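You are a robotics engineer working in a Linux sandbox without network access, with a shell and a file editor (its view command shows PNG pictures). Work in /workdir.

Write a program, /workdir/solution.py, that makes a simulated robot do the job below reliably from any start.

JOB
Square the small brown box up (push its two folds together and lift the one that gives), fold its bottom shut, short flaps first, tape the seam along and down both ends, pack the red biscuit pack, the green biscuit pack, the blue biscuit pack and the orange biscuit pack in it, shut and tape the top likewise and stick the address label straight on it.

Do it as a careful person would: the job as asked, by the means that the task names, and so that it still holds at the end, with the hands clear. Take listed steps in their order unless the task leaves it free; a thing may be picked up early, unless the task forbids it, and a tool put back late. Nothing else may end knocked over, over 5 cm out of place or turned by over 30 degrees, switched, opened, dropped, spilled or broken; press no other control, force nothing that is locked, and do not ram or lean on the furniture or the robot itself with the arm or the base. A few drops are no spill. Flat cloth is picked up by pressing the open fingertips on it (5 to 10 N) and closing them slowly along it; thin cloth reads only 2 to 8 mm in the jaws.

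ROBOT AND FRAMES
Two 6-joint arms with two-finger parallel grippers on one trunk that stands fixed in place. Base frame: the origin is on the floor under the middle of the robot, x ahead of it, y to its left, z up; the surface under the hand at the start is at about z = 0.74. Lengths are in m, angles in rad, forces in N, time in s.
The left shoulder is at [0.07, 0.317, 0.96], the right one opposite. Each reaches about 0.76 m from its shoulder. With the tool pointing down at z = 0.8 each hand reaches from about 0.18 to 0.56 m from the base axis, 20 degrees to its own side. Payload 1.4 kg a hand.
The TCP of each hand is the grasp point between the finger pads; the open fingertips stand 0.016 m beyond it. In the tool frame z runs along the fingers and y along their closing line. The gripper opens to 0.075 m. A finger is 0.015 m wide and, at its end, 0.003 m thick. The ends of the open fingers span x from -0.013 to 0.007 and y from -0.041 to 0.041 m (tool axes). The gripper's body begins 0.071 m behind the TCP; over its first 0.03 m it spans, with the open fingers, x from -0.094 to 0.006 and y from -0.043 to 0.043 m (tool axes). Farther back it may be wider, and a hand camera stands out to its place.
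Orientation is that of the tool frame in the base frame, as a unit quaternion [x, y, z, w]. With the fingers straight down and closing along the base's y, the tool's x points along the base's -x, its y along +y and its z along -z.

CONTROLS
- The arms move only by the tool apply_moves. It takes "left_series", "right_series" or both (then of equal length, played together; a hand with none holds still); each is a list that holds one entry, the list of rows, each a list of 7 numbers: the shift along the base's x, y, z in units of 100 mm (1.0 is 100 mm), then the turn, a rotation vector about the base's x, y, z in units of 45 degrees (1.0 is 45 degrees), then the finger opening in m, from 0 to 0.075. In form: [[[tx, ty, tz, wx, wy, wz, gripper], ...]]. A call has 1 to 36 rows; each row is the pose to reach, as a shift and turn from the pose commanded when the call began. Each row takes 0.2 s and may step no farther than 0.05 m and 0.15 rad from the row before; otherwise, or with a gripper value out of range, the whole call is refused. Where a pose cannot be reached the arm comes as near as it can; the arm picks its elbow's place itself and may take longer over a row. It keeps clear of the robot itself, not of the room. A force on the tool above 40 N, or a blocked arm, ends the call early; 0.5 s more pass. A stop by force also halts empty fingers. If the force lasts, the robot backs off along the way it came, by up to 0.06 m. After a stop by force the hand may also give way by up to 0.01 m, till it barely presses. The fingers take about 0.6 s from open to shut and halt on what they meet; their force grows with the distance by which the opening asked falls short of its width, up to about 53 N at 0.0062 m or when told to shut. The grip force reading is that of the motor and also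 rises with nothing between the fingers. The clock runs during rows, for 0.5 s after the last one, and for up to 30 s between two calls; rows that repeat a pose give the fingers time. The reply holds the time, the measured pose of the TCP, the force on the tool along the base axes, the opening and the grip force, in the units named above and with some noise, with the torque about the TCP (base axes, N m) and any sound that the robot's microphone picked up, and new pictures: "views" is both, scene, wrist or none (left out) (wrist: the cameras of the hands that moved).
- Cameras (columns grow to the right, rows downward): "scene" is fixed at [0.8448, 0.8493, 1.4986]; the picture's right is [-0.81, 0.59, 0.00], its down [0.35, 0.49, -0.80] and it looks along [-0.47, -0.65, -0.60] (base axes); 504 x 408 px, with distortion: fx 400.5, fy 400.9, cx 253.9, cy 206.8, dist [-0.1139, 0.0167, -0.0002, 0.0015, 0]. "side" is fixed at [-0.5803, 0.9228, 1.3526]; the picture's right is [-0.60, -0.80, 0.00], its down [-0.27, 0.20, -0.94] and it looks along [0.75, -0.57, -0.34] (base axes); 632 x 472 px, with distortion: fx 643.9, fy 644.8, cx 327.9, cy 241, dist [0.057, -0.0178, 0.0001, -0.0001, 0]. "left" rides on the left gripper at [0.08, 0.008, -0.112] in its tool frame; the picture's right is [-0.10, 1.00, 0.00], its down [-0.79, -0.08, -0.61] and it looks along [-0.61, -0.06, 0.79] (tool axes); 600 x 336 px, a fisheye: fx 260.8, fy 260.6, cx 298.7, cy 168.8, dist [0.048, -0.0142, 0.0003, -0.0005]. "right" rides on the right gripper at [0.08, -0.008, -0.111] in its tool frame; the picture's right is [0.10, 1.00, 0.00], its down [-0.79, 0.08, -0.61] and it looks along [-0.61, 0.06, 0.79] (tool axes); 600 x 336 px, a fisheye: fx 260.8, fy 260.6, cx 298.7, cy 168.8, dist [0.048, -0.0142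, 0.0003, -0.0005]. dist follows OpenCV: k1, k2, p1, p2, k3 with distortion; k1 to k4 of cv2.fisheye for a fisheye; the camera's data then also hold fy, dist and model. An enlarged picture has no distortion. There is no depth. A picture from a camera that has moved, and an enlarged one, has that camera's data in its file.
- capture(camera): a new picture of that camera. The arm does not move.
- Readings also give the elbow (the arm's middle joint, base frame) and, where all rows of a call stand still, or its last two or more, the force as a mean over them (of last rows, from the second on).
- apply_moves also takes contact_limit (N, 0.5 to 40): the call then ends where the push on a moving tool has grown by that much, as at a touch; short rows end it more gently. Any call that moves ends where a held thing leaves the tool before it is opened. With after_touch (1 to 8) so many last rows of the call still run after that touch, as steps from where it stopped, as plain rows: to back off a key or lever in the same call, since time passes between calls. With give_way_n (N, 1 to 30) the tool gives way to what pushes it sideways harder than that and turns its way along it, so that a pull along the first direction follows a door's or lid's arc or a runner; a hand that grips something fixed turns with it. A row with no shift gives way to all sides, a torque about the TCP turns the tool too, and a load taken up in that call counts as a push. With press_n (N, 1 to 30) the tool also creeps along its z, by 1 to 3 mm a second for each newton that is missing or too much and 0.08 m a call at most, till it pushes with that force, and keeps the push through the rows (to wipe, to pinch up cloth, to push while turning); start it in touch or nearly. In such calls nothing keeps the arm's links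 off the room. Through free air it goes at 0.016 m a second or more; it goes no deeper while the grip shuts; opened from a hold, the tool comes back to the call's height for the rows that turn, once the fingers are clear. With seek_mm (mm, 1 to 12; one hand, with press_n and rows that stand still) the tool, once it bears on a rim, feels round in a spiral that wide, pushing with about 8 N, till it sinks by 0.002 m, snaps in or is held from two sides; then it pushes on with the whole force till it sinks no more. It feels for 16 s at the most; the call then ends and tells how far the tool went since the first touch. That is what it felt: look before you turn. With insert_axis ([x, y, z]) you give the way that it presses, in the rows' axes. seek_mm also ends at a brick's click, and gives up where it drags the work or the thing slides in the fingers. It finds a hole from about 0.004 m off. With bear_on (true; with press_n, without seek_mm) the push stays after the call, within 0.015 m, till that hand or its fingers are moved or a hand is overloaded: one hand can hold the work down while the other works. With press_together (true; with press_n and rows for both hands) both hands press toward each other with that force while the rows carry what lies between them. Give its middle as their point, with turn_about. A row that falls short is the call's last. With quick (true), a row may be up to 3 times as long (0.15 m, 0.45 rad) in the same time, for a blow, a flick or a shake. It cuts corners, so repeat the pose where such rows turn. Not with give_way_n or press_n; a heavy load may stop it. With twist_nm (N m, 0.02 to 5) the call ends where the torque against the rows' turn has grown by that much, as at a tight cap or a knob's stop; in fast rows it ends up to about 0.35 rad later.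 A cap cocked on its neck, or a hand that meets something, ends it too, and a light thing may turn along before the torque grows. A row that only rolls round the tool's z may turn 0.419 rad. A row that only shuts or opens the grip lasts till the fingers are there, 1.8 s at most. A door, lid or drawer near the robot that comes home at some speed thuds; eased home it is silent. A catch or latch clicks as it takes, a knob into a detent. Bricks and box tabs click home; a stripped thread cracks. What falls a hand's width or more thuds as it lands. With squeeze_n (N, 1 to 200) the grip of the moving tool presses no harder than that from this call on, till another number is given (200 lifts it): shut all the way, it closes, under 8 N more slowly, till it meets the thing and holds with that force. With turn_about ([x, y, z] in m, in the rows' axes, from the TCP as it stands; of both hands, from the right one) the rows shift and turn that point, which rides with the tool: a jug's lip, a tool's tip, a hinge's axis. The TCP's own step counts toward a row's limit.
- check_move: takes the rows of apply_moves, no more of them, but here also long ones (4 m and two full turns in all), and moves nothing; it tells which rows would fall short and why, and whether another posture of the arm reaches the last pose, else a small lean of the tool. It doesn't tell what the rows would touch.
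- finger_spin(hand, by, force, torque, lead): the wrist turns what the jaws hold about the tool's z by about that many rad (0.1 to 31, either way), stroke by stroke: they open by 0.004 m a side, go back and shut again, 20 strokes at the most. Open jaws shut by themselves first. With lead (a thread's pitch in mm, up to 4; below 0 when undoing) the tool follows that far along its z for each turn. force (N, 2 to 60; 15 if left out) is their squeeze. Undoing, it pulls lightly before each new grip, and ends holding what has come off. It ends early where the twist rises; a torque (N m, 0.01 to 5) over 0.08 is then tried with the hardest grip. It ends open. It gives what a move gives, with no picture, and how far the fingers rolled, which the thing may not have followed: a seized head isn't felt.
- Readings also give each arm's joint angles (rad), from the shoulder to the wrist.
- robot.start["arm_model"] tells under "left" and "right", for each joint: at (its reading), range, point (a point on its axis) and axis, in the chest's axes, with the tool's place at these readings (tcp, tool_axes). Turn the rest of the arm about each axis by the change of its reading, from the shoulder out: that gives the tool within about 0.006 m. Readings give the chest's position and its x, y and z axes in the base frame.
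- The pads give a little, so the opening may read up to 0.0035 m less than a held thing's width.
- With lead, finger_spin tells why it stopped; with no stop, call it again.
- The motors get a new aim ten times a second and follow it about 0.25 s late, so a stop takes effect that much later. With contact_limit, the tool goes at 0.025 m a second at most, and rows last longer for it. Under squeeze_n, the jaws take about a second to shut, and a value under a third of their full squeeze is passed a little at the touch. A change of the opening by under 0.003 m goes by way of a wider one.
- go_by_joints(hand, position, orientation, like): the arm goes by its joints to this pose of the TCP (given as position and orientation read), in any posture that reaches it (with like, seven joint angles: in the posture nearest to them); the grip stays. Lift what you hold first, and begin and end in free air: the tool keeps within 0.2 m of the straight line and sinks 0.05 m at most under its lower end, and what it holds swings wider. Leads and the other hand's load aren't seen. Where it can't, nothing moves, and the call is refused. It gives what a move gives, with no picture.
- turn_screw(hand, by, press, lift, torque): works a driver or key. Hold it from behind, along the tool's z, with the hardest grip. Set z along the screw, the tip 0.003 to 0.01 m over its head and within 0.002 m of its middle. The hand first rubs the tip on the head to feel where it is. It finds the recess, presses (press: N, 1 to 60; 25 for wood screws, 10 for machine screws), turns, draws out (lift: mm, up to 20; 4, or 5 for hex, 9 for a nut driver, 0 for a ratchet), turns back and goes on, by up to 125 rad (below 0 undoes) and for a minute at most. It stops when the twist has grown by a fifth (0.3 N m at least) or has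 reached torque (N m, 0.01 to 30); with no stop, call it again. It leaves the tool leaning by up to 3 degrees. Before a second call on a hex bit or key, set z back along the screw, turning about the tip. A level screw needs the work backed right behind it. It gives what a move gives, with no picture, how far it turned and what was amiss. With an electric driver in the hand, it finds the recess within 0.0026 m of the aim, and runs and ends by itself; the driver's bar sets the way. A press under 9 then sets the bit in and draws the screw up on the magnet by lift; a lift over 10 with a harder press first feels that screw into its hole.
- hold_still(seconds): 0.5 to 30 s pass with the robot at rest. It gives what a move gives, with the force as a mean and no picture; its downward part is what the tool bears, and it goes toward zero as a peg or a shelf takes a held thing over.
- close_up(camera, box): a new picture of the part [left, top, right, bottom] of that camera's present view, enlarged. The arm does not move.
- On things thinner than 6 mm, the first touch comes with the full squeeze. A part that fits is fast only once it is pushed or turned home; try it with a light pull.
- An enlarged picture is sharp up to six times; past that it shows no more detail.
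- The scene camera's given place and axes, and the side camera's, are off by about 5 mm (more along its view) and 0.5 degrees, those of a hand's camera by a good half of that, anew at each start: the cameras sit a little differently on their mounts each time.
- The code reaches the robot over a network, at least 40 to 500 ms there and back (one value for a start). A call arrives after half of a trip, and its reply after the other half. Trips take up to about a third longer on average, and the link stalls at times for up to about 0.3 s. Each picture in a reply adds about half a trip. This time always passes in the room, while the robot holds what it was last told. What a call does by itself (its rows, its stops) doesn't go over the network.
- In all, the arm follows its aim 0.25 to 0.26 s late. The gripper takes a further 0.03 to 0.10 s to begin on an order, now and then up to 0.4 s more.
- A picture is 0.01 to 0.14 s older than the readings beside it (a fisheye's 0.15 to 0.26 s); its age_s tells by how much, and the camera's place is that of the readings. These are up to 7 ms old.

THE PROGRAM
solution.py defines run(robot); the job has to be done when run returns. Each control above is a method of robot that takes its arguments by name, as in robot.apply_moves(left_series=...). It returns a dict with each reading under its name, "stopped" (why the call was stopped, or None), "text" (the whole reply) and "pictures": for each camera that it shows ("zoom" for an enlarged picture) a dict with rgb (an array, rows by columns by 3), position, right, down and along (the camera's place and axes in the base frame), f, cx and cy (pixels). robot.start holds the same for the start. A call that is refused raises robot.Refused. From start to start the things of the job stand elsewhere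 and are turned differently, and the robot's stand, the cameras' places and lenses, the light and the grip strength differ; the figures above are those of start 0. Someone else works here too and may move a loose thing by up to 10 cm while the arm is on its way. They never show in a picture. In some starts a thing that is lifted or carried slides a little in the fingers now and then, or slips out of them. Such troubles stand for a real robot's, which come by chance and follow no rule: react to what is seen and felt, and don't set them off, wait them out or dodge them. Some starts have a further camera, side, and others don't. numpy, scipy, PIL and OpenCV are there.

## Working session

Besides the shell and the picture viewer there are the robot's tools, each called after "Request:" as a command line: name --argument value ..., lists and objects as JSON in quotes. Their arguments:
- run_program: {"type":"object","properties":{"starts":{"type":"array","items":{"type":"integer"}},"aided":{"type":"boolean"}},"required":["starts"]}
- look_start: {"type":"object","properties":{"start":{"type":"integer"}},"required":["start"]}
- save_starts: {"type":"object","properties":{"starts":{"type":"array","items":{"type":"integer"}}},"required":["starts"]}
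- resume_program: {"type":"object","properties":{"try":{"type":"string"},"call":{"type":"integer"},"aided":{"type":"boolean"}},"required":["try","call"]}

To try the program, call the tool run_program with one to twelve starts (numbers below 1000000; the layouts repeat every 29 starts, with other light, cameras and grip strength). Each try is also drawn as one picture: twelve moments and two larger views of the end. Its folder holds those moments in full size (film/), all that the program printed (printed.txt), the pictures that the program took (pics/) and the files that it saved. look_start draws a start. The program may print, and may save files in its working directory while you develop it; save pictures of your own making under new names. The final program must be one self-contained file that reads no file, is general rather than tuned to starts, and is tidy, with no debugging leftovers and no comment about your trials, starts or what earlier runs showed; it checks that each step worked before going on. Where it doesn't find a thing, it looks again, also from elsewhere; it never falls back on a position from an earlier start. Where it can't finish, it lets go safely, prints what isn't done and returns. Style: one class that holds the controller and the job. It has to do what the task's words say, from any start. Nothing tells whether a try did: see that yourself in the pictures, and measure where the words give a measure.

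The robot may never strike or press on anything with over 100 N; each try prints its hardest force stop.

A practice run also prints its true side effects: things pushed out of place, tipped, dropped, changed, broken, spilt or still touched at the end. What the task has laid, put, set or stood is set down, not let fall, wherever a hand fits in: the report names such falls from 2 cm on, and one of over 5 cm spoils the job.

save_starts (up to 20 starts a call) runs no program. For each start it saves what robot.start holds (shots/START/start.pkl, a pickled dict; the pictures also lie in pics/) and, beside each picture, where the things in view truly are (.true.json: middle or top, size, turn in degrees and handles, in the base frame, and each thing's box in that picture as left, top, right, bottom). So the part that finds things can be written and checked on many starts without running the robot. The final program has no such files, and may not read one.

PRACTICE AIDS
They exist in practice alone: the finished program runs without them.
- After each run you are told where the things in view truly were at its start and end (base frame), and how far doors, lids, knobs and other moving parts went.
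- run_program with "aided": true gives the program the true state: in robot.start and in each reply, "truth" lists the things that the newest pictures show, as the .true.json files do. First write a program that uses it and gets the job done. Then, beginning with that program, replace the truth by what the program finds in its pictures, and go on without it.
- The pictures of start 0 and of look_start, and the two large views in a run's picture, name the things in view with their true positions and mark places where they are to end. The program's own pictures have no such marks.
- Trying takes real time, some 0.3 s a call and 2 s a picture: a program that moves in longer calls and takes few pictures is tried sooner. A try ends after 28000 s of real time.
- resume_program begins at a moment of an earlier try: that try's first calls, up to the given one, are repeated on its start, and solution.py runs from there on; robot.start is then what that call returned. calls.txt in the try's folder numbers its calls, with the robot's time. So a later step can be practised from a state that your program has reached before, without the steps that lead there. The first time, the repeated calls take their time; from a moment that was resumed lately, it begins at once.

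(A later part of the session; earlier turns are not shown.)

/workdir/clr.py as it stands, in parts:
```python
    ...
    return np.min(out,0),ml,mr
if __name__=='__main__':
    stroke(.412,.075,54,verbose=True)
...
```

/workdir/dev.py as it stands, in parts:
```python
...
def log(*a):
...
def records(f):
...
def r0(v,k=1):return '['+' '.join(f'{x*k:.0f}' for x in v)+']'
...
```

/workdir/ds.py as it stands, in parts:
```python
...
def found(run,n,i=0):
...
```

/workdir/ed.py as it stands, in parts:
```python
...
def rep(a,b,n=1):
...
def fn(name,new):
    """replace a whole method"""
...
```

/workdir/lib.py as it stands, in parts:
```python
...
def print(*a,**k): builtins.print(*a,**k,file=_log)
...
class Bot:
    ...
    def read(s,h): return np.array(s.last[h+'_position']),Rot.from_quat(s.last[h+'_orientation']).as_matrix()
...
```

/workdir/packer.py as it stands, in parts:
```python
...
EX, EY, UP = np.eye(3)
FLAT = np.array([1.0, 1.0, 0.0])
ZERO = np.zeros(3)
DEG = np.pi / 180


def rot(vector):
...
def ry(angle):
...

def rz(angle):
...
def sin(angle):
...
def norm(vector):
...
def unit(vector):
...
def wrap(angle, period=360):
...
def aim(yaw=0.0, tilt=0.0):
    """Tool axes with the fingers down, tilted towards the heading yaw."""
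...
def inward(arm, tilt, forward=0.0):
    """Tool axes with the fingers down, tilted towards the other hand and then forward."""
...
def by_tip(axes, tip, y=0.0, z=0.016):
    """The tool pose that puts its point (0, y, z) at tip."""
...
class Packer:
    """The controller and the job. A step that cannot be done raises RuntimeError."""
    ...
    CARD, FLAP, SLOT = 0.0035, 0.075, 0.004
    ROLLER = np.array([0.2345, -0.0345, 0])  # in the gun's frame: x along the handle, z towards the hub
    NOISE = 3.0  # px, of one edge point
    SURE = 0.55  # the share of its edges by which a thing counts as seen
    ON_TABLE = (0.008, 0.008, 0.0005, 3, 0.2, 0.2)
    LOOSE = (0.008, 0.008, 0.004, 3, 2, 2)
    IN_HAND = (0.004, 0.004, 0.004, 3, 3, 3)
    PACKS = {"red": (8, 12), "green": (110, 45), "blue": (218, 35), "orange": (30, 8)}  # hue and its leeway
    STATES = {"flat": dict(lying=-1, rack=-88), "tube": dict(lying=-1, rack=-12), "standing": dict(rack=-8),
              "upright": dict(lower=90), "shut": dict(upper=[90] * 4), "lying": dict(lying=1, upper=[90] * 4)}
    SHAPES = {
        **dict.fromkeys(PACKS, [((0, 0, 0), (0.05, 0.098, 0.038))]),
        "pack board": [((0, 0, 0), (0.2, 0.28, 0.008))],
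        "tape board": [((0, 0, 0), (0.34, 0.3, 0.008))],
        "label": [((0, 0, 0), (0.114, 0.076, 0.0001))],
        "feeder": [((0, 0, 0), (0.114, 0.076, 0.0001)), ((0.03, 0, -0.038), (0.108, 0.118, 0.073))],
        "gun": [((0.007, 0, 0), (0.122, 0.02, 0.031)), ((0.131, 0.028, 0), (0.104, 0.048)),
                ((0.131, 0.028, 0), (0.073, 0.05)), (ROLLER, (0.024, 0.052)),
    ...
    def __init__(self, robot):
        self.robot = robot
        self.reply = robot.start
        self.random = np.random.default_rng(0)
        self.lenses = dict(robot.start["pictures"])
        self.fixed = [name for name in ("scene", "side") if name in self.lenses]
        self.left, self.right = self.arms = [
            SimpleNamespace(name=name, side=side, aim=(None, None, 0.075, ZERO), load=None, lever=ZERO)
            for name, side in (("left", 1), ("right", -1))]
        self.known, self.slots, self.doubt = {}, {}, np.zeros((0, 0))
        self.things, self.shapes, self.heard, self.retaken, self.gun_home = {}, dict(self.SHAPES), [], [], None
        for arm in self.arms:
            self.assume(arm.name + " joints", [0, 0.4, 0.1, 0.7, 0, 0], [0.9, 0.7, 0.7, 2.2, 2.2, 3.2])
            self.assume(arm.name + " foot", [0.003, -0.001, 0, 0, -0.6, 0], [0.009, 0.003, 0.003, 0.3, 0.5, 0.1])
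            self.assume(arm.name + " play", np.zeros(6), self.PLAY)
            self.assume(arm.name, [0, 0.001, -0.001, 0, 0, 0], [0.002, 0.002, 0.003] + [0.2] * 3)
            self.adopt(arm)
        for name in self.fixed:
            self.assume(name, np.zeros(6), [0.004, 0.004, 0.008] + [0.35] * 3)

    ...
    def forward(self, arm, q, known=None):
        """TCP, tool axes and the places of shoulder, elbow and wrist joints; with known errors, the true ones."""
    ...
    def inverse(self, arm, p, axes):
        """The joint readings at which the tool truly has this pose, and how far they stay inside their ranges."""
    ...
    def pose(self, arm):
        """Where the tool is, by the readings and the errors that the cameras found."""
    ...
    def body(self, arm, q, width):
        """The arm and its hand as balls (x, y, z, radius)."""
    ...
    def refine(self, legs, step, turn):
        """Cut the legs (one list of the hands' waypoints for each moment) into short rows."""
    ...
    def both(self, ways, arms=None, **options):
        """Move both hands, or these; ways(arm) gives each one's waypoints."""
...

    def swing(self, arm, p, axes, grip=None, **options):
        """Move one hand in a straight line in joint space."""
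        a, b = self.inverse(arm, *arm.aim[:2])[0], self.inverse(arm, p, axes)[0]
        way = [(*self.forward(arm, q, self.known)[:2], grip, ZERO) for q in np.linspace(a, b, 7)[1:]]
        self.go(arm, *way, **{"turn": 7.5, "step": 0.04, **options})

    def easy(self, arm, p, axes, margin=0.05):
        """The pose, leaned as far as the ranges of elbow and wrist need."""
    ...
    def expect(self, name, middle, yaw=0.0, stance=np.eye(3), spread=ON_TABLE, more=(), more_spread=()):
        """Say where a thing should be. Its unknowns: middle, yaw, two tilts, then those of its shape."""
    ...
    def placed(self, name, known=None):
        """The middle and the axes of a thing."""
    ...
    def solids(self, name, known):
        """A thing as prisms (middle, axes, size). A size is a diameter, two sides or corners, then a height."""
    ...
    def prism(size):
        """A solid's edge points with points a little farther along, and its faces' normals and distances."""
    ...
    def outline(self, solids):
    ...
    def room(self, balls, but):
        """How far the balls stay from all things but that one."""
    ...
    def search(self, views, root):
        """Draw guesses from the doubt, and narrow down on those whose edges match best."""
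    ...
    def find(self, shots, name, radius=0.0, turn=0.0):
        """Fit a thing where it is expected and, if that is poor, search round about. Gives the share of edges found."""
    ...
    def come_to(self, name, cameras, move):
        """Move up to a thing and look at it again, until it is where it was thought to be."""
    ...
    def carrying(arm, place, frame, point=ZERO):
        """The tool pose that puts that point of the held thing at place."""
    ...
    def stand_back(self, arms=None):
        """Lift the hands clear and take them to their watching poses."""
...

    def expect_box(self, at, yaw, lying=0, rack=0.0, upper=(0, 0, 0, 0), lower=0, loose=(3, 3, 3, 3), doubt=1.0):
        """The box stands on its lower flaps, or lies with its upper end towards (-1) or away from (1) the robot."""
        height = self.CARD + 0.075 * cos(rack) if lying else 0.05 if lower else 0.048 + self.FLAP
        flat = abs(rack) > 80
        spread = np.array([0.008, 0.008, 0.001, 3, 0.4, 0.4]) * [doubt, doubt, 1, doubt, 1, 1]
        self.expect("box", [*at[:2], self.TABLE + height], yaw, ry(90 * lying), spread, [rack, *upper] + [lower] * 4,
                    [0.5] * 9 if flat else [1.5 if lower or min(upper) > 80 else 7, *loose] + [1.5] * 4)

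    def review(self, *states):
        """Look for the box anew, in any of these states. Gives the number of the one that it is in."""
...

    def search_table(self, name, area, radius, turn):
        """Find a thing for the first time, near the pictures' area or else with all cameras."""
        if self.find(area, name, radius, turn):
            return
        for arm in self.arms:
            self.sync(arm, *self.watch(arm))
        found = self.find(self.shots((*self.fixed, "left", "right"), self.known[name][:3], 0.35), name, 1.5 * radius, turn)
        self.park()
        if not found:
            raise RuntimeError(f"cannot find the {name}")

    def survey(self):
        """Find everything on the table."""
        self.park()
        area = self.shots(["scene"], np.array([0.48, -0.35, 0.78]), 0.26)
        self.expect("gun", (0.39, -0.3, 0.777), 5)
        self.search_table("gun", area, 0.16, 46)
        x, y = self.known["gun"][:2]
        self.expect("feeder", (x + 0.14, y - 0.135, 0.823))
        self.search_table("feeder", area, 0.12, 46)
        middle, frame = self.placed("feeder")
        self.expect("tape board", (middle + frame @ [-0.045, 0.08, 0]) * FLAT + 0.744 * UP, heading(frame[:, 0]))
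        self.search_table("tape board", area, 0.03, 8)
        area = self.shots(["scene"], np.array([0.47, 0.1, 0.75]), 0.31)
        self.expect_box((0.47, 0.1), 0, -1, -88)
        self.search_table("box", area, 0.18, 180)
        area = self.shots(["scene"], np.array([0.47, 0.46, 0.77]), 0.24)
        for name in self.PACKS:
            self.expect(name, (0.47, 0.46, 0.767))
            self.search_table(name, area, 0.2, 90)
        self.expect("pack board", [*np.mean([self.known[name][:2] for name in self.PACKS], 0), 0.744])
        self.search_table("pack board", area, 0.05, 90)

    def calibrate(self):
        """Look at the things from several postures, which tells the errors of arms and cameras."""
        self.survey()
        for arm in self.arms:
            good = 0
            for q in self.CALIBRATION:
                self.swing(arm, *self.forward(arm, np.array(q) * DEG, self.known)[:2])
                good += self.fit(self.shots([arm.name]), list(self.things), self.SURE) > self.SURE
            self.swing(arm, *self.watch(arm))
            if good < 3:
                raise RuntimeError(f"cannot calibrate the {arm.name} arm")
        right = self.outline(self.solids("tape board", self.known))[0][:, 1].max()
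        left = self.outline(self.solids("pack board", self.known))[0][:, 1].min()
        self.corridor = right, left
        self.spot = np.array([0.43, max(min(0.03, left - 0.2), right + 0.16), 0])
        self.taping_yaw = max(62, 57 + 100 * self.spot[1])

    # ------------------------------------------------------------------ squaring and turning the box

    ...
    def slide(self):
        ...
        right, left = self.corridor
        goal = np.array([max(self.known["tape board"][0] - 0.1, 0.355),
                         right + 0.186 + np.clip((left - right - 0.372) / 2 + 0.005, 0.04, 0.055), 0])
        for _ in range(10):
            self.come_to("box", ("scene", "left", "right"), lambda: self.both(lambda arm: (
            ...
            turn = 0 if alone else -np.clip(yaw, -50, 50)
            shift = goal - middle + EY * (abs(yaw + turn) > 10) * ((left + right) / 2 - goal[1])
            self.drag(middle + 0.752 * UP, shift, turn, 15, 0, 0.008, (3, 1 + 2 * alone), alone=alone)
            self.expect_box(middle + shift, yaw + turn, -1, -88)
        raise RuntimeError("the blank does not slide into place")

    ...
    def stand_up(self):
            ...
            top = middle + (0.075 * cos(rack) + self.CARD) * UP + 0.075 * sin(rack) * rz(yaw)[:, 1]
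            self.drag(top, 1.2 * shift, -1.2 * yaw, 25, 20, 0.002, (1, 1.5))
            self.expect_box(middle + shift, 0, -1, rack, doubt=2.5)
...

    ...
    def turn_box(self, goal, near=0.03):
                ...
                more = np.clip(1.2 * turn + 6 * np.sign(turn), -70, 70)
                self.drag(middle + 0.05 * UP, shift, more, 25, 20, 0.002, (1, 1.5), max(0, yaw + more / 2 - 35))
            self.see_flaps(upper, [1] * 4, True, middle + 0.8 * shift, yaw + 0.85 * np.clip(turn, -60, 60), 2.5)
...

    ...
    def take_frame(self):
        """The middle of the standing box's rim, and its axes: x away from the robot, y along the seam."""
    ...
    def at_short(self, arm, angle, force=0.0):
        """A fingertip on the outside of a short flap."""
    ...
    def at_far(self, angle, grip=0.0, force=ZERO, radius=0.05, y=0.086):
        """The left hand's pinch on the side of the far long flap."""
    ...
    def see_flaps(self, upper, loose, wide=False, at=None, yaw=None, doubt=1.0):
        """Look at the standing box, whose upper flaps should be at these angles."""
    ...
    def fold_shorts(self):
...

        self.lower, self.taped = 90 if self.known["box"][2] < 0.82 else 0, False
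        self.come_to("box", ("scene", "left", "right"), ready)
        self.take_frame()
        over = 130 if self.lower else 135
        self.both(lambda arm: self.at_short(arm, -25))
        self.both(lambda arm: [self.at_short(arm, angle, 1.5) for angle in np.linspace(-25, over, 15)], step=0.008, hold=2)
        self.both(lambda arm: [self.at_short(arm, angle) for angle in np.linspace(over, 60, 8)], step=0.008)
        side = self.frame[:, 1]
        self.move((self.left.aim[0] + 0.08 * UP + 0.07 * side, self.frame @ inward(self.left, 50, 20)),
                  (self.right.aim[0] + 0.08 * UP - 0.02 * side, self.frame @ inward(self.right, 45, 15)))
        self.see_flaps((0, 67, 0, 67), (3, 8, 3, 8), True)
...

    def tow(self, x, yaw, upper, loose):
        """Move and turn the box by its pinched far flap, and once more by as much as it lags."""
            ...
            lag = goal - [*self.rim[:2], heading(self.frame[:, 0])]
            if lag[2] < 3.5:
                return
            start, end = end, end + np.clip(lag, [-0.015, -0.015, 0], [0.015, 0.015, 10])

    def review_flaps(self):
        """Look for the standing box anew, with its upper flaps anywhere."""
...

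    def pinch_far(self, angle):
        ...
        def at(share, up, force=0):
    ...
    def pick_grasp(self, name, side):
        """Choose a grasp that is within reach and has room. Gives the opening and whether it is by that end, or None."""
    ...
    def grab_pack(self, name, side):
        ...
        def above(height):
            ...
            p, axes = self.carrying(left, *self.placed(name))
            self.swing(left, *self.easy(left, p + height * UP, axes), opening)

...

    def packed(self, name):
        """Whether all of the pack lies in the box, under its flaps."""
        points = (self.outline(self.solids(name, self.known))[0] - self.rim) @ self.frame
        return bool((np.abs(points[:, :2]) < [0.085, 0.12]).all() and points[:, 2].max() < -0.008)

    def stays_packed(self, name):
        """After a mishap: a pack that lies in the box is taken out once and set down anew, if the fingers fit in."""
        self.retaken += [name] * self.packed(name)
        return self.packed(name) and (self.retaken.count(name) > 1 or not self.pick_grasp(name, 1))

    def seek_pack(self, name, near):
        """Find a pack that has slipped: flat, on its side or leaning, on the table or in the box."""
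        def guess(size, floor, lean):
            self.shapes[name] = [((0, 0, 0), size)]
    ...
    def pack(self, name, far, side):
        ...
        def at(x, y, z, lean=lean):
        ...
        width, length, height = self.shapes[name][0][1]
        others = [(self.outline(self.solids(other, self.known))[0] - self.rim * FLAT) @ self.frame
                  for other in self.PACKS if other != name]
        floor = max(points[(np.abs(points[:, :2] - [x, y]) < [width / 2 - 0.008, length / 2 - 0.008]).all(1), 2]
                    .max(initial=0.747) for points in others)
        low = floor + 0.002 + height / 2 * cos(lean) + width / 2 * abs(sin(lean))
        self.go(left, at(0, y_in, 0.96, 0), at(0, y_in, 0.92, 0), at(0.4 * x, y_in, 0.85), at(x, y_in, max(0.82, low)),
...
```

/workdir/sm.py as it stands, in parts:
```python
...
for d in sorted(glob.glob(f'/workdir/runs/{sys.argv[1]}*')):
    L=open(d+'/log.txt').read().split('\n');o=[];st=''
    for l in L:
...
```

View /workdir/pics/a.png

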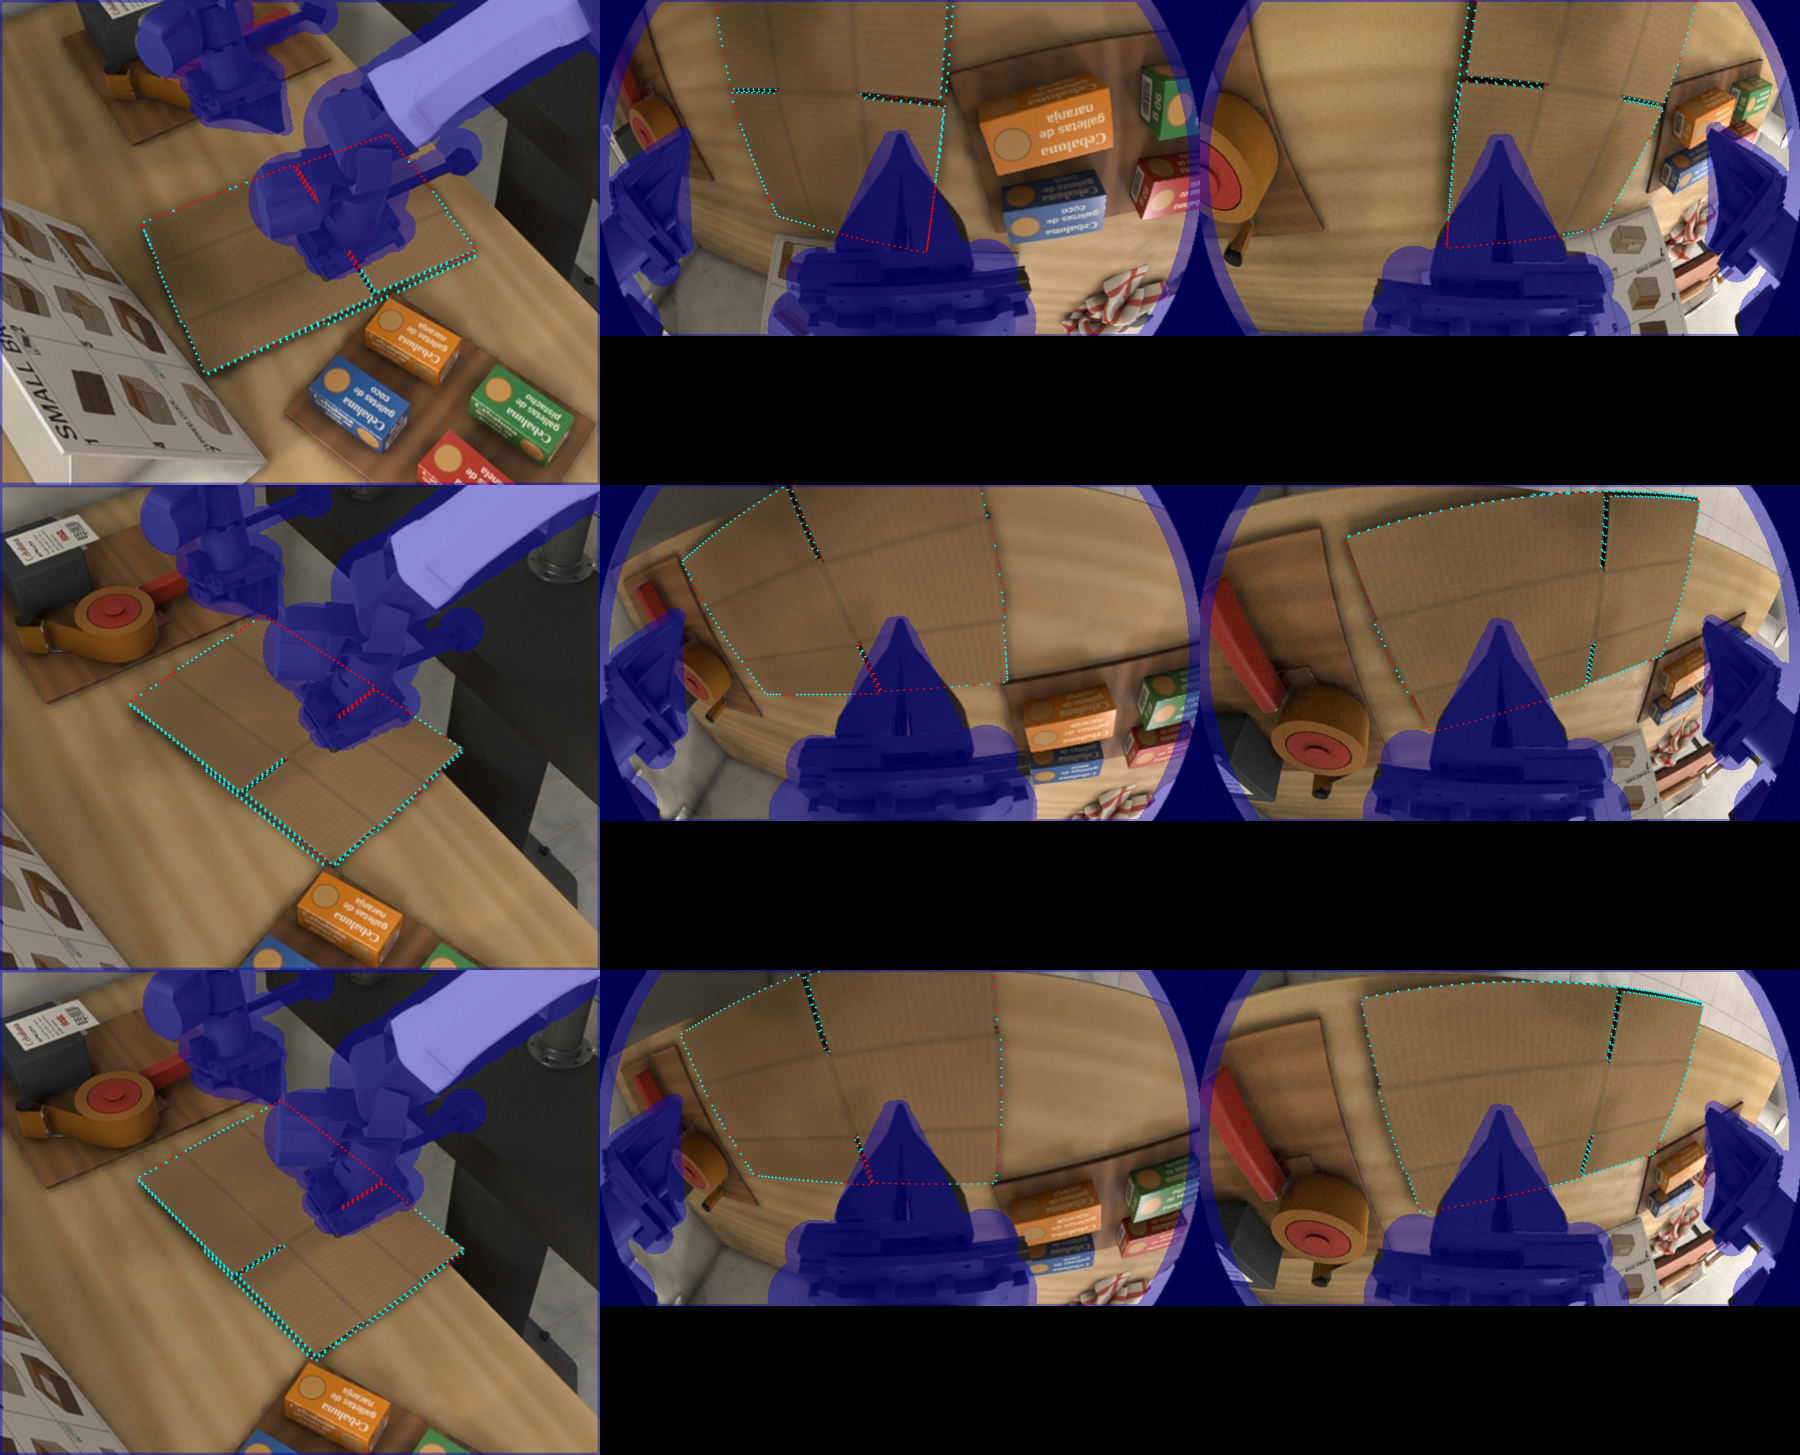

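```bash
cd /workdir && cp packer.py old/packer_073.py && cat ed.py build.sh full.sh res.sh
cat > /tmp/e.py <<'E'
from ed import *
rep('''    def swing(self, arm, p, axes, grip=None, **options):
        """Move one hand in a straight line in joint space."""
        a, b = self.inverse(arm, *arm.aim[:2])[0], self.inverse(arm, p, axes)[0]
        way = [(*self.forward(arm, q, self.known)[:2], grip, ZERO) for q in np.linspace(a, b, 7)[1:]]
        self.go(arm, *way, **{"turn": 7.5, "step": 0.04, **options})
''','''    def swing(self, arm, p, axes, grip=None, arch=0.0, **options):
        """Move one hand in a straight line in joint space, raised midway by that share of the distance."""
        a, b = self.inverse(arm, *arm.aim[:2])[0], self.inverse(arm, p, axes)[0]
        rise, way = min(arch * norm((p - arm.aim[0]) * FLAT), 0.07) * UP, []
        for share in np.linspace(0, 1, 7)[1:]:
            p, axes = self.forward(arm, a + share * (b - a), self.known)[:2]
            way.append((p + rise * sin(180 * share), axes, grip, ZERO))
        self.go(arm, *way, **{"turn": 7.5, "step": 0.04, **options})
''')
rep('''self.swing(left, *self.easy(left, p + height * UP, axes), opening)''','''self.swing(left, *self.easy(left, p + height * UP, axes), opening, arch=0.25)''')
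E
PYTHONPATH=.:$PYTHONPATH python3 /tmp/e.py && ./build.sh && cat > t_arch.py <<'E'
from ds import *
class S(Packer):
    def go(s,arm,*way,**k):
        s.way=s.refine([[arm.aim]]+[[w] for w in way],.02,5)
def boxgap(s,B):
    return min((((B[:,:3]-m)@A@s.prism(z)[1].T-s.prism(z)[2]).max(1)-B[:,3]).min() for m,A,z in s.solids('box',s.known))
for r in sorted(glob.glob('runs/07[13]*')+glob.glob('runs/069*')):
    o=[];seen=set()
    for d in records(r+'/ckpt.pkl'):
        st=d.get('stage',0)
        if st in(8,9,10,11) and st not in seen:
            seen.add(st)
            s=S.__new__(S);s.shapes=dict(s.SHAPES);s.__dict__.update(d);name=list(s.PACKS)[st-8];L=s.left
            c=s.pick_grasp(name,(1,-1,1,-1)[st-8])
            if not c:o.append('none');continue
            p,axes=s.carrying(L,*s.placed(name));g=[]
            for arch in(0,.25):
                s.swing(L,*s.easy(L,p+.11*UP,axes),c[0],arch=arch)
                Q=[s.inverse(L,*s.easy(L,*w[0][:2],.02)) for w in s.way]
                g.append(min(boxgap(s,s.body(L,q,.072)) for q,m in Q))
            e=boxgap(s,s.body(L,s.inverse(L,p,axes)[0],.072))
            o.append(r0(g+[e],1e3)+f'{min(m for q,m in Q):.2f}')
    if o:print(r[5:],*o)
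E
python3 t_arch.py
```

```text
import glob
def rep(a,b,n=1):
    hits=[f for f in sorted(glob.glob('/workdir/src/*.py')) if a in open(f).read()]
    c=sum(open(f).read().count(a) for f in hits)
    assert c==n,(c,a[:70])
    for f in hits:
        s=open(f).read();open(f,'w').write(s.replace(a,b))
def fn(name,new):
    """replace a whole method"""
    import re
    for f in sorted(glob.glob('/workdir/src/*.py')):
        s=open(f).read();m=re.search(r'^    def '+name+r'\(.*?(?=^    (?:def |@|# -----)|^\S|\Z)',s,re.S|re.M)
        if m:
            open(f,'w').write(s[:m.start()]+(new.strip('\n')+'\n\n' if new.strip() else '')+s[m.end():]);return
    raise KeyError(name)
#!/bin/bash
cd /workdir; cat src/*.py > packer.py; python3 -m pyflakes packer.py 2>/dev/null; python3 -c "import packer"
#!/bin/bash
cat > /workdir/solution.py <<F
import sys
sys.path.insert(0,'/workdir')
from dev import *
def run(robot):
    s=Dev(robot);${2:-pass};s.dev_run(${1:-99})
F
#!/bin/bash
# res.sh run call [until] [extra python]
cat > /workdir/solution.py <<E
import sys
sys.path.insert(0,'/workdir')
from dev import *
def run(robot):
    s=Dev(robot,('$1',$2));${4:-pass};s.dev_run(${3:-99})
E
069_start29 [29 29 130]0.09 [15 43 147]0.02 [15 43 144]0.02 [23 45 161]0.02
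069_start30 [23 23 30]0.44 [13 44 129]0.02 [18 42 137]0.02 [20 45 147]0.02
069_start31 [24 24 90]0.21 [7 46 103]0.02 [9 41 146]0.02 [6 45 134]0.02
069_start32 [22 22 109]0.43 [22 42 140]0.02 [25 41 149]0.02 [26 43 160]0.02
069_start33 [31 31 139]0.02 [15 40 144]0.02 [11 44 137]0.03 [9 43 124]0.02
069_start34 [27 26 133]0.27 [6 45 145]0.02 [7 43 130]0.02 [16 40 148]0.02
069_start35 [29 29 147]0.11 [23 41 161]0.02 [10 43 147]0.02 [18 41 142]0.02
069_start36 [31 31 154]0.13 [7 40 117]0.02 [19 44 158]0.02 [10 41 148]0.02
069_start37 [31 32 141]0.21 [27 42 158]0.02 [12 44 122]0.02 [20 44 137]0.02
069_start38 [23 23 47]0.37 [13 45 116]0.02 [17 42 170]0.02 [5 41 148]0.02
069_start39 [22 22 59]0.34 [15 43 114]0.02 [21 42 159]0.02 [9 41 139]0.02
069_start40 [31 28 153]0.04 [13 39 156]0.02 [9 34 39]0.02 [25 44 148]0.02
071_start12 [30 30 138]0.13 [3 44 152]0.02 [14 43 142]0.02 [20 43 157]0.02
071_start14 [27 27 139]0.03 [-1 37 64]0.02 [9 43 134]0.02 [4 47 104]0.02
071_start15 [32 32 165]0.02 [21 42 160]0.02 [17 45 166]0.02 [18 43 150]0.02
071_start16 [25 26 180]0.16 [20 44 187]0.02 [4 39 143]0.02 [12 42 95]0.03
071_start17 [27 27 160]0.18 [17 44 162]0.02 [6 41 164]0.03 [8 45 97]0.02
071_start18 [27 27 114]0.28 [18 47 123]0.02 [22 42 134]0.02 [20 47 137]0.02
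071_start62 [32 31 136]0.02 [12 39 141]0.02 [9 41 131]0.02 [9 43 117]0.02
071_start63 [26 26 134]0.28 [4 44 149]0.02 [7 43 132]0.02 [17 42 148]0.02
071_start67 [23 23 42]0.38 [15 44 112]0.02 [18 41 138]0.02 [85 88 147]0.02
073_start18 [26 26 113]0.28 [16 45 120]0.02 [10 24 134]0.02 [20 45 139]0.02
073_start41 [26 26 136]0.29 [6 46 149]0.02 [15 43 134]0.02 [15 41 154]0.02
073_start42 [27 27 147]0.31 [32 38 152]0.02 [8 22 3]0.02 [35 44 100]0.02
073_start43 [30 30 143]0.16 [-2 39 69]0.02 [5 43 107]0.02 [-2 41 46]0.02
073_start44 [34 34 170]0.02 [20 42 169]0.02 [16 41 170]0.02 [16 43 162]0.02
073_start45 [25 25 181]0.14 [24 44 188]0.02 [5 37 146]0.02 [13 41 96]0.02
073_start46 [23 23 163]0.11 [16 41 160]0.02 [1 39 162]0.02 [6 42 99]0.02
073_start60 [23 23 99]0.21 [6 46 122]0.02 [8 40 154]0.02 [5 45 136]0.02
073_start62 [31 31 134]0.02 [14 41 144]0.02 [11 43 131]0.02 [8 41 116]0.02
073_start64 [32 34 150]0.19 [23 45 154]0.02
073_start65 [34 36 156]0.13 [9 42 129]0.02 [19 43 158]0.03 [9 44 153]0.02
```

```bash
cd /workdir && cat > /tmp/e.py <<'E'
from ed import *
# --- blank: first find, flip, way between the boards
rep('''    def search_table(self, name, area, radius, turn):
        """Find a thing for the first time, near the pictures' area or else with all cameras."""
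        if self.find(area, name, radius, turn):
            return
''','''    def search_table(self, name, area, radius, turn, least=0.0):
        """Find a thing for the first time, in the pictures of that area or else with all cameras."""
        before = self.known, self.doubt
        if self.find(area, name, radius, turn) > least:
            return
        self.known, self.doubt = before
''')
rep('''self.search_table("box", area, 0.18, 180)''','''self.search_table("box", area, 0.18, 180, 0.74)''')
rep('''    STATES = {"flat": dict(lying=-1, rack=-88), "tube": dict(lying=-1, rack=-12), "standing": dict(rack=-8),
              "upright": dict(lower=90), "shut": dict(upper=[90] * 4), "lying": dict(lying=1, upper=[90] * 4)}''',
'''    STATES = {"flat": dict(lying=-1, rack=-88), "flat, turned": dict(lying=-1, rack=-88, turn=180),
              "tube": dict(lying=-1, rack=-12), "standing": dict(rack=-8), "upright": dict(lower=90),
              "shut": dict(upper=[90] * 4), "lying": dict(lying=1, upper=[90] * 4)}''')
rep('''loose=(3, 3, 3, 3), doubt=1.0):
        """The box stands''','''loose=(3, 3, 3, 3), doubt=1.0,
                   turn=0):
        """The box stands''')
rep('''        self.expect("box", [*at[:2], self.TABLE + height], yaw, ry(90 * lying), spread, [rack, *upper] + [lower] * 4,
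                    [0.5] * 9 if flat else [1.5 if lower or min(upper) > 80 else 7, *loose] + [1.5] * 4)''',
'''        self.expect("box", [*at[:2], self.TABLE + height], wrap(yaw + turn), ry(90 * lying), spread,
                    [rack, *upper] + [lower] * 4,
                    [0.5] * 9 if flat else [1.5 if lower or min(upper) > 80 else 7, *loose] + [1.5] * 4)''')
rep('''        self.taping_yaw = max(62, 57 + 100 * self.spot[1])
''','''        self.taping_yaw = max(62, 57 + 100 * self.spot[1])
        self.review(self.STATES["flat"], self.STATES["flat, turned"])
''')
fn('drag','''
    def drag(self, top, shifts, turn, tilt, forward, depth, push, skew=0.0, alone=False):
        """Move the box through these shifts with a fingertip of each hand on its top, or with the left one alone."""
        def way(arm, share, height, force=0):
            spoke = rz(skew + turn * (share - 0.5)) @ EY * 0.088 * arm.side * (not alone)
            axes = rz(turn * (share - 0.5) * (0.5 if forward else 1)) @ inward(arm, tilt, forward)
            along = unit(shifts[-1] + np.cross(turn * DEG * UP, spoke))
            tip = top + shifts[round(share * (len(shifts) - 1))] + spoke + height * UP
            return *by_tip(axes, tip), 0, force * (push[0] * along - push[1] * UP)

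        move = partial(self.both, arms=[self.left] * alone)
        move(lambda arm: way(arm, 0, 0.04))
        move(lambda arm: way(arm, 0, -depth), step=0.012)
        move(lambda arm: [way(arm, share, -depth, 1) for share in SHARES], step=0.012, turn=2.9)
        move(lambda arm: way(arm, 1, 0.05))

    def free_place(self, middle, yaw):
        """The place beside middle at which the blank, so turned, keeps clear of the boards."""
        rim = self.prism((0.246, 0.372, 0.0))[0][0] @ rz(yaw).T + 0.744 * UP
        return max((middle + shift * EY for shift in np.arange(-0.06, 0.061, 0.003)), key=lambda place: min(
            self.room(np.pad(rim + place, ((0, 0), (0, 1))), "box"), 0.012) - 0.1 * norm(place - middle))
''')
rep('''        goal = np.array([max(self.known["tape board"][0] - 0.1, 0.355),
                         right + 0.186 + np.clip((left - right - 0.372) / 2 + 0.005, 0.04, 0.055), 0])
''','''        goal = self.free_place(np.array([max(self.known["tape board"][0] - 0.1, 0.355),
                                         right + 0.186 + np.clip((left - right - 0.372) / 2 + 0.005, 0.04, 0.055), 0]), 0)
''')
rep('''            shift = goal - middle + EY * (abs(yaw + turn) > 10) * ((left + right) / 2 - goal[1])
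            self.drag(middle + 0.752 * UP, shift, turn, 15, 0, 0.008, (3, 1 + 2 * alone), alone=alone)
            self.expect_box(middle + shift, yaw + turn, -1, -88)
''','''            shifts = [ZERO] + [self.free_place(middle + share * (goal - middle), yaw + share * turn) - middle
                               for share in SHARES[1:]]
            self.drag(middle + 0.752 * UP, shifts, turn, 15, 0, 0.008, (3, 1 + 2 * alone), alone=alone)
            self.expect_box(middle + shifts[-1], yaw + turn, -1, -88)
''')
rep('''self.drag(top, 1.2 * shift, -1.2 * yaw''','''self.drag(top, np.outer(SHARES, 1.2 * shift), -1.2 * yaw''')
rep('''self.drag(middle + 0.05 * UP, shift, more, 25, 20, 0.002, (1, 1.5), max(0, yaw + more / 2 - 35))''',
'''self.drag(middle + 0.05 * UP, np.outer(SHARES, shift), more, 25, 20, 0.002, (1, 1.5),
                          max(0, yaw + more / 2 - 35))''')
rep('''DEG = np.pi / 180
''','''DEG = np.pi / 180
SHARES = np.linspace(0, 1, 7)
''')
rep('''        for share in np.linspace(0, 1, 7)[1:]:
            p, axes''','''        for share in SHARES[1:]:
            p, axes''')
E
PYTHONPATH=.:$PYTHONPATH python3 /tmp/e.py && ./build.sh && cat > t_slide.py <<'E'
from ds import *
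def gap(s,m,y):
    rim=s.prism((0.246,0.372,0.0))[0][0]@rz(y).T+m
    return min((((rim-c)@A@s.prism(z)[1][:4].T-s.prism(z)[2][:4]).max(1)).min() for b in('pack board','tape board') for c,A,z in s.solids(b,s.known))
seen=set()
for r in sorted(glob.glob('runs/07[13]*')+glob.glob('runs/069*')):
    n=int(r.split('start')[1])%29
    D=[d for d in records(r+'/ckpt.pkl') if d.get('stage',0)==1]
    if n in seen or not D:continue
    seen.add(n)
    s=Packer.__new__(Packer);s.shapes=dict(s.SHAPES);s.__dict__.update(D[0]);right,left=s.corridor
    g0=np.array([max(s.known["tape board"][0]-0.1,0.355),right+0.186+np.clip((left-right-0.372)/2+0.005,0.04,0.055),0])
    t=time.time();goal=s.free_place(g0,0);o=[]
    for new in(0,1):
        m,yaw=s.known['box'][:3]*FLAT,wrap(s.known['box'][3]);G=[]
        for _ in range(6):
            if abs(yaw)<4 and norm(goal-m)<.012:break
            turn=-np.clip(yaw,-50,50)
            if new:sh=[ZERO]+[s.free_place(m+k*(goal-m),yaw+k*turn)-m for k in SHARES[1:]]
            else:sh=np.outer(SHARES,g0-m+EY*(abs(yaw+turn)>10)*((left+right)/2-g0[1]))
            G.append(min(gap(s,m+a+(b-a)*u,yaw+(k+u/6)*turn) for a,b,k in zip(sh,sh[1:],SHARES) for u in(.33,.67,1)))
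            m,yaw=m+sh[-1],yaw+turn
        o.append(r0(G,1e3))
    print(n,f'w {left-right:.3f}',r0(s.known['box'][:2],1e3),round(s.known['box'][3]),'goal',r0(goal[:2],1e3),r0(goal-g0,1e3),*o,f'{time.time()-t:.1f}s')
E
python3 t_slide.py
```

```text
0 w 0.527 [461 135] -91 goal [355 31] [0 0 0] [28 42] [31 27] 0.4s
1 w 0.506 [445 -21] 0 goal [355 -16] [0 0 0] [51] [51] 0.2s
2 w 0.422 [526 71] 13 goal [416 87] [0 0 0] [13] [13] 0.2s
3 w 0.523 [418 66] 0 goal [356 40] [0 0 0] [55] [55] 0.2s
4 w 0.453 [451 120] -8 goal [389 118] [0 0 0] [18] [18] 0.2s
5 w 0.461 [481 -2] 0 goal [404 39] [0 0 0] [12] [12] 0.2s
6 w 0.502 [520 107] 17 goal [377 94] [0 0 0] [45] [45] 0.2s
7 w 0.449 [444 62] -30 goal [355 73] [0 0 0] [2] [5] 0.2s
8 w 0.515 [520 -2] -7 goal [373 30] [0 0 0] [12] [12] 0.2s
9 w 0.537 [464 -7] -28 goal [415 -52] [0 0 0] [54] [54] 0.2s
10 w 0.462 [435 42] 10 goal [355 24] [0 0 0] [8] [9] 0.2s
11 w 0.545 [502 17] 76 goal [420 -52] [0 0 0] [58 64] [41 42] 0.4s
12 w 0.558 [465 39] 2 goal [416 1] [0 0 0] [53] [53] 0.2s
13 w 0.455 [406 -12] -69 goal [355 -21] [0 0 0] [7 15] [12 13] 0.4s
14 w 0.467 [459 20] -28 goal [421 3] [0 0 0] [27] [27] 0.2s
15 w 0.594 [492 266] 85 goal [369 85] [0 0 0] [31 63] [34 34] 0.4s
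16 w 0.418 [491 35] 85 goal [355 -34] [0 -6 0] [-5 -4] [5 7] 0.4s
17 w 0.444 [523 -20] -7 goal [460 -22] [0 0 0] [23] [23] 0.2s
18 w 0.539 [456 125] 0 goal [367 130] [0 0 0] [50] [50] 0.2s
```

```bash
cd /workdir && grep -n "arch\|free_place\|SHARES\|flat, turned" packer.py | cut -c1-140 && cat > t_shorts.py <<'E'
"""which hypothesis fits best after the short flaps were folded"""
from ds import *
from multiprocessing import Pool
def one(r):
    L=open(r+'/log.txt').read();o=[]
    for st in(4,12):
        m=re.search(rf'== {st} .*?\n(.*?)== {st+1} ',L,re.S)
        if not m:continue
        l=[x for x in m[1].split('\n') if 'find box' in x][-1];n=int(l.split('[')[1].split(']')[0])
        s,shots,f=found(r[5:],n);k,doubt,things=f['before'];sh=[]
        s.shapes=dict(s.SHAPES)
        for up in((0,67,0,67),(0,5,0,67),(0,67,0,5)):
            s.known,s.doubt,s.things=dict(k),doubt.copy(),dict(things)
            v=s.known['box'].copy();v[7:11]=up;s.known['box']=v
            sh.append(s.find(shots,'box',.12,30))
        o.append(r0(sh,100)+' '+' '.join(re.findall(r'[LR]%s=\S+'%('b' if st==4 else 't'),l)))
    return r[5:]+' '+' | '.join(o)
if __name__=='__main__':
    with Pool(os.cpu_count()) as p:print('\n'.join(p.map(one,sorted(glob.glob('runs/07[13]*')))))
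E
nproc; time timeout 560 python3 t_shorts.py
```

```text
21:SHARES = np.linspace(0, 1, 7)
106:    STATES = {"flat": dict(lying=-1, rack=-88), "flat, turned": dict(lying=-1, rack=-88, turn=180),
315:    def swing(self, arm, p, axes, grip=None, arch=0.0, **options):
318:        rise, way = min(arch * norm((p - arm.aim[0]) * FLAT), 0.07) * UP, []
319:        for share in SHARES[1:]:
544:    def search(self, views, root):
587:            step = np.zeros(len(z)) if reaches else self.search(views, root)
648:        """Fit a thing where it is expected and, if that is poor, search round about. Gives the share of edges found."""
811:    def search_table(self, name, area, radius, turn, least=0.0):
829:        self.search_table("gun", area, 0.16, 46)
832:        self.search_table("feeder", area, 0.12, 46)
835:        self.search_table("tape board", area, 0.03, 8)
838:        self.search_table("box", area, 0.18, 180, 0.74)
842:            self.search_table(name, area, 0.2, 90)
844:        self.search_table("pack board", area, 0.05, 90)
862:        self.review(self.STATES["flat"], self.STATES["flat, turned"])
878:        move(lambda arm: [way(arm, share, -depth, 1) for share in SHARES], step=0.012, turn=2.9)
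881:    def free_place(self, middle, yaw):
890:        goal = self.free_place(np.array([max(self.known["tape board"][0] - 0.1, 0.355),
902:            shifts = [ZERO] + [self.free_place(middle + share * (goal - middle), yaw + share * turn) - middle
903:                               for share in SHARES[1:]]
1002:            self.drag(top, np.outer(SHARES, 1.2 * shift), -1.2 * yaw, 25, 20, 0.002, (1, 1.5))
1033:                self.drag(middle + 0.05 * UP, np.outer(SHARES, shift), more, 25, 20, 0.002, (1, 1.5),
1468:            self.swing(left, *self.easy(left, p + height * UP, axes), opening, arch=0.25)
2
071_start12 [75 73 67] Lb=62 Rb=61 | [79 74 75] Lt=60 Rt=61
071_start13 
071_start14 [76 73 66] Lb=62 Rb=63 | [77 72 66] Lt=61 Rt=61
071_start15 [79 78 69] Lb=64 Rb=64 | [77 74 73] Lt=62 Rt=62
071_start16 [81 78 70] Lb=62 Rb=66 | [80 77 75] Lt=60 Rt=63
071_start17 [81 76 71] Lb=62 Rb=63 | [78 77 70] Lt=61 Rt=63
071_start18 [73 73 67] Lb=63 Rb=62 | [78 71 70] Lt=61 Rt=62
071_start60 [82 80 75] Lb=63 Rb=64
071_start62 [79 73 71] Lb=64 Rb=63 | [79 77 73] Lt=62 Rt=60
071_start63 [81 79 69] Lb=63 Rb=62 | [78 81 73] Lt=62 Rt=62
071_start65 [78 74 71] Lb=63 Rb=62
071_start67 [75 73 66] Lb=63 Rb=61 | [76 71 67] Lt=61 Rt=60
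073_start18 [74 74 67] Lb=63 Rb=62 | [74 73 67] Lt=60 Rt=60
073_start41 [78 73 71] Lb=63 Rb=62 | [76 72 67] Lt=61 Rt=60
073_start42 [80 74 71] Lb=63 Rb=63 | [80 73 73] Lt=61 Rt=61
073_start43 [83 79 72] Lb=63 Rb=61 | [74 70 78] Lt=60 Rt=1
073_start44 [73 74 68] Lb=64 Rb=62 | [76 73 72] Lt=62 Rt=62
073_start45 [77 71 70] Lb=63 Rb=64 | [78 72 71] Lt=60 Rt=62
073_start46 [77 77 70] Lb=61 Rb=63 | [77 73 72] Lt=60 Rt=63
073_start47 
073_start60 [82 81 73] Lb=62 Rb=62 | [83 79 77] Lt=61 Rt=62
073_start62 [75 72 67] Lb=62 Rb=62 | [81 78 75] Lt=62 Rt=60
073_start64 [79 73 72] Lb=62 Rb=63
073_start65 [78 73 71] Lb=63 Rb=61 | [80 73 77] Lt=59 Rt=61
real	5m8.411s
user	9m44.310s
sys	0m9.152s
```

```bash
cd /workdir && grep -h "fold_shorts:1078" runs/073*/moves.txt | sed 's/.*e\(\[[^]]*\]\).*e\(\[[^]]*\]\).*/\1 \2/' | tr '\n' ' '; cat > /tmp/e.py <<'E'
from ed import *
# --- displaced box
rep('''        self.come_to("box", ("scene", "left", "right"), ready)
        self.take_frame()
        over = 130 if self.lower else 135
        self.both(lambda arm: self.at_short(arm, -25))
''','''        self.come_to("box", ("scene", "left", "right"), ready)
        if self.tow_back():
            self.come_to("box", ("scene", "left", "right"), ready)
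        self.take_frame()
        over = 130 if self.lower else 135
        self.both(lambda arm: self.at_short(arm, -25))
        if any(norm(self.pose(arm)[0] - arm.aim[0]) > 0.035 for arm in self.arms):
            raise RuntimeError("a hand does not get behind its short flap")
''')
rep('''    def review_flaps(self):''','''    def tow_back(self):
        """Tow the open box back if it stands far from its spot. Gives whether it did."""
        self.take_frame()
        if norm((self.rim - self.spot) * FLAT) < 0.065 and abs(wrap(self.known["box"][3])) < 15:
            return False
        upper = self.known["box"][7:11]
        self.stand_back()
        self.pinch_far(upper[0])
        self.tow(0.41, 0, upper, [3] * 4)
        self.go(self.left, *[self.at_far(upper[0], 0.045)] * 3, self.at_far(upper[0], 0.045, radius=0.07, y=0.145),
                step=0.01)
        self.stand_back()
        self.see_flaps(upper, [4] * 4, True)
        return True

    def review_flaps(self):''')
rep('''            if lag[2] < 3.5:
                return
            start, end = end, end + np.clip(lag, [-0.015, -0.015, 0], [0.015, 0.015, 10])
''','''            if lag[2] < 3.5:
                return
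            start, end = end, end + np.clip(lag, [-0.015, -0.015, 0], [0.015, 0.015, 10])
''')
# --- packs
fn('packed','''
    def packed(self, name):
        """Whether all of the pack lies in the box, under its flaps. Its place in there is noted."""
        points = (self.outline(self.solids(name, self.known))[0] - self.rim) @ self.frame
        inside = bool((np.abs(points[:, :2]) < [0.085, 0.12]).all() and points[:, 2].max() < -0.008)
        self.contents[name] = points[:None if inside else 0] + self.rim[2] * UP
        return inside
''')
fn('stays_packed','''
    def stays_packed(self, name):
        """After a mishap: a pack that lies in the box is taken out once and set down anew, if the fingers fit in."""
        self.review(self.STATES["upright"])
        self.seek_pack(name, self.known[name][:3])
        self.retaken += [name] * self.packed(name)
        return self.packed(name) and (self.retaken.count(name) > 1 or not self.pick_grasp(name, 1))
''')
rep('''        others = [(self.outline(self.solids(other, self.known))[0] - self.rim * FLAT) @ self.frame
                  for other in self.PACKS if other != name]
        floor = max(points[(np.abs(points[:, :2] - [x, y]) < [width / 2 - 0.008, length / 2 - 0.008]).all(1), 2]
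                    .max(initial=0.747) for points in others)
''','''        others = np.vstack([ZERO, *(points for other, points in self.contents.items() if other != name)])
        below = (np.abs(others[:, :2] - [x, y]) < [width / 2 - 0.008, length / 2 - 0.008]).all(1)
        floor = others[below, 2].max(initial=0.747)
''')
rep('''        self.things, self.shapes, self.heard, self.retaken, self.gun_home = {}, dict(self.SHAPES), [], [], None
''','''        self.things, self.shapes, self.contents = {}, dict(self.SHAPES), {}
        self.heard, self.retaken, self.gun_home = [], [], None
''')
E
PYTHONPATH=.:$PYTHONPATH python3 /tmp/e.py && ./build.sh; python3 show.py 073_start64 r378 r388 r392 r424 r440 r444 2>&1 | tail -1; python3 - <<'E'
import sys;sys.path.insert(0,'/workdir')
from ds import *
print([(a['n'],a['name']) for a,T in records('/workdir/runs/073_start64/shots.pkl') if 370<a['n']<450])
E
```

```text
[-2 -0 -1] [-4 0 -3] [-4 -0 -2] [-6 -1 -3] [-3 0 -2] [-3 -2 -3] [-1 2 -2] [-1 0 -4] [-4 1 -3] [-4 -0 -3] [-5 -0 -3] [-6 0 -2] [-3 -0 -0] [-4 -1 -3] [-4 -1 -4] [-139 -44 -58] [-3 -0 -4] [-3 -1 -2] [-3 -1 -1] [-6 -2 -4] [-3 1 -4] [-3 -0 -2] [-1 1 -3] [-6 0 -1] [-3 -1 -3] [-0 -1 -3] [-6 0 -3] [-8 -1 -3] [-3 -1 -1] [-3 -0 -4] [-5 -2 -1] [-6 -0 -3] [-3 1 -2] [-4 1 -1] [-5 -1 -4] [-6 -1 -5] [-4 -1 -3] [-4 -1 -3] [-4 1 -1] [-5 -1 -2] [-4 1 -1] [-7 -1 -2] [(376, 'scene'), (377, 'side'), (378, 'left'), (379, 'right'), (382, 'scene'), (383, 'side'), (384, 'left'), (385, 'right'), (388, 'left'), (390, 'left'), (391, 'scene'), (392, 'side'), (395, 'left'), (398, 'left'), (400, 'left'), (401, 'scene'), (402, 'side'), (409, 'scene'), (410, 'right'), (412, 'left'), (414, 'left'), (415, 'scene'), (416, 'side'), (423, 'scene'), (424, 'left'), (427, 'scene'), (428, 'side'), (429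, 'left'), (430, 'right'), (440, 'left'), (442, 'left'), (443, 'scene'), (444, 'side'), (447, 'left'), (449, 'left')]
```

```bash
cd /workdir && W=560 C=3 python3 show.py 073_start64 r376 r377 r378 r388 r427 r429
```

```text
(no output)
```

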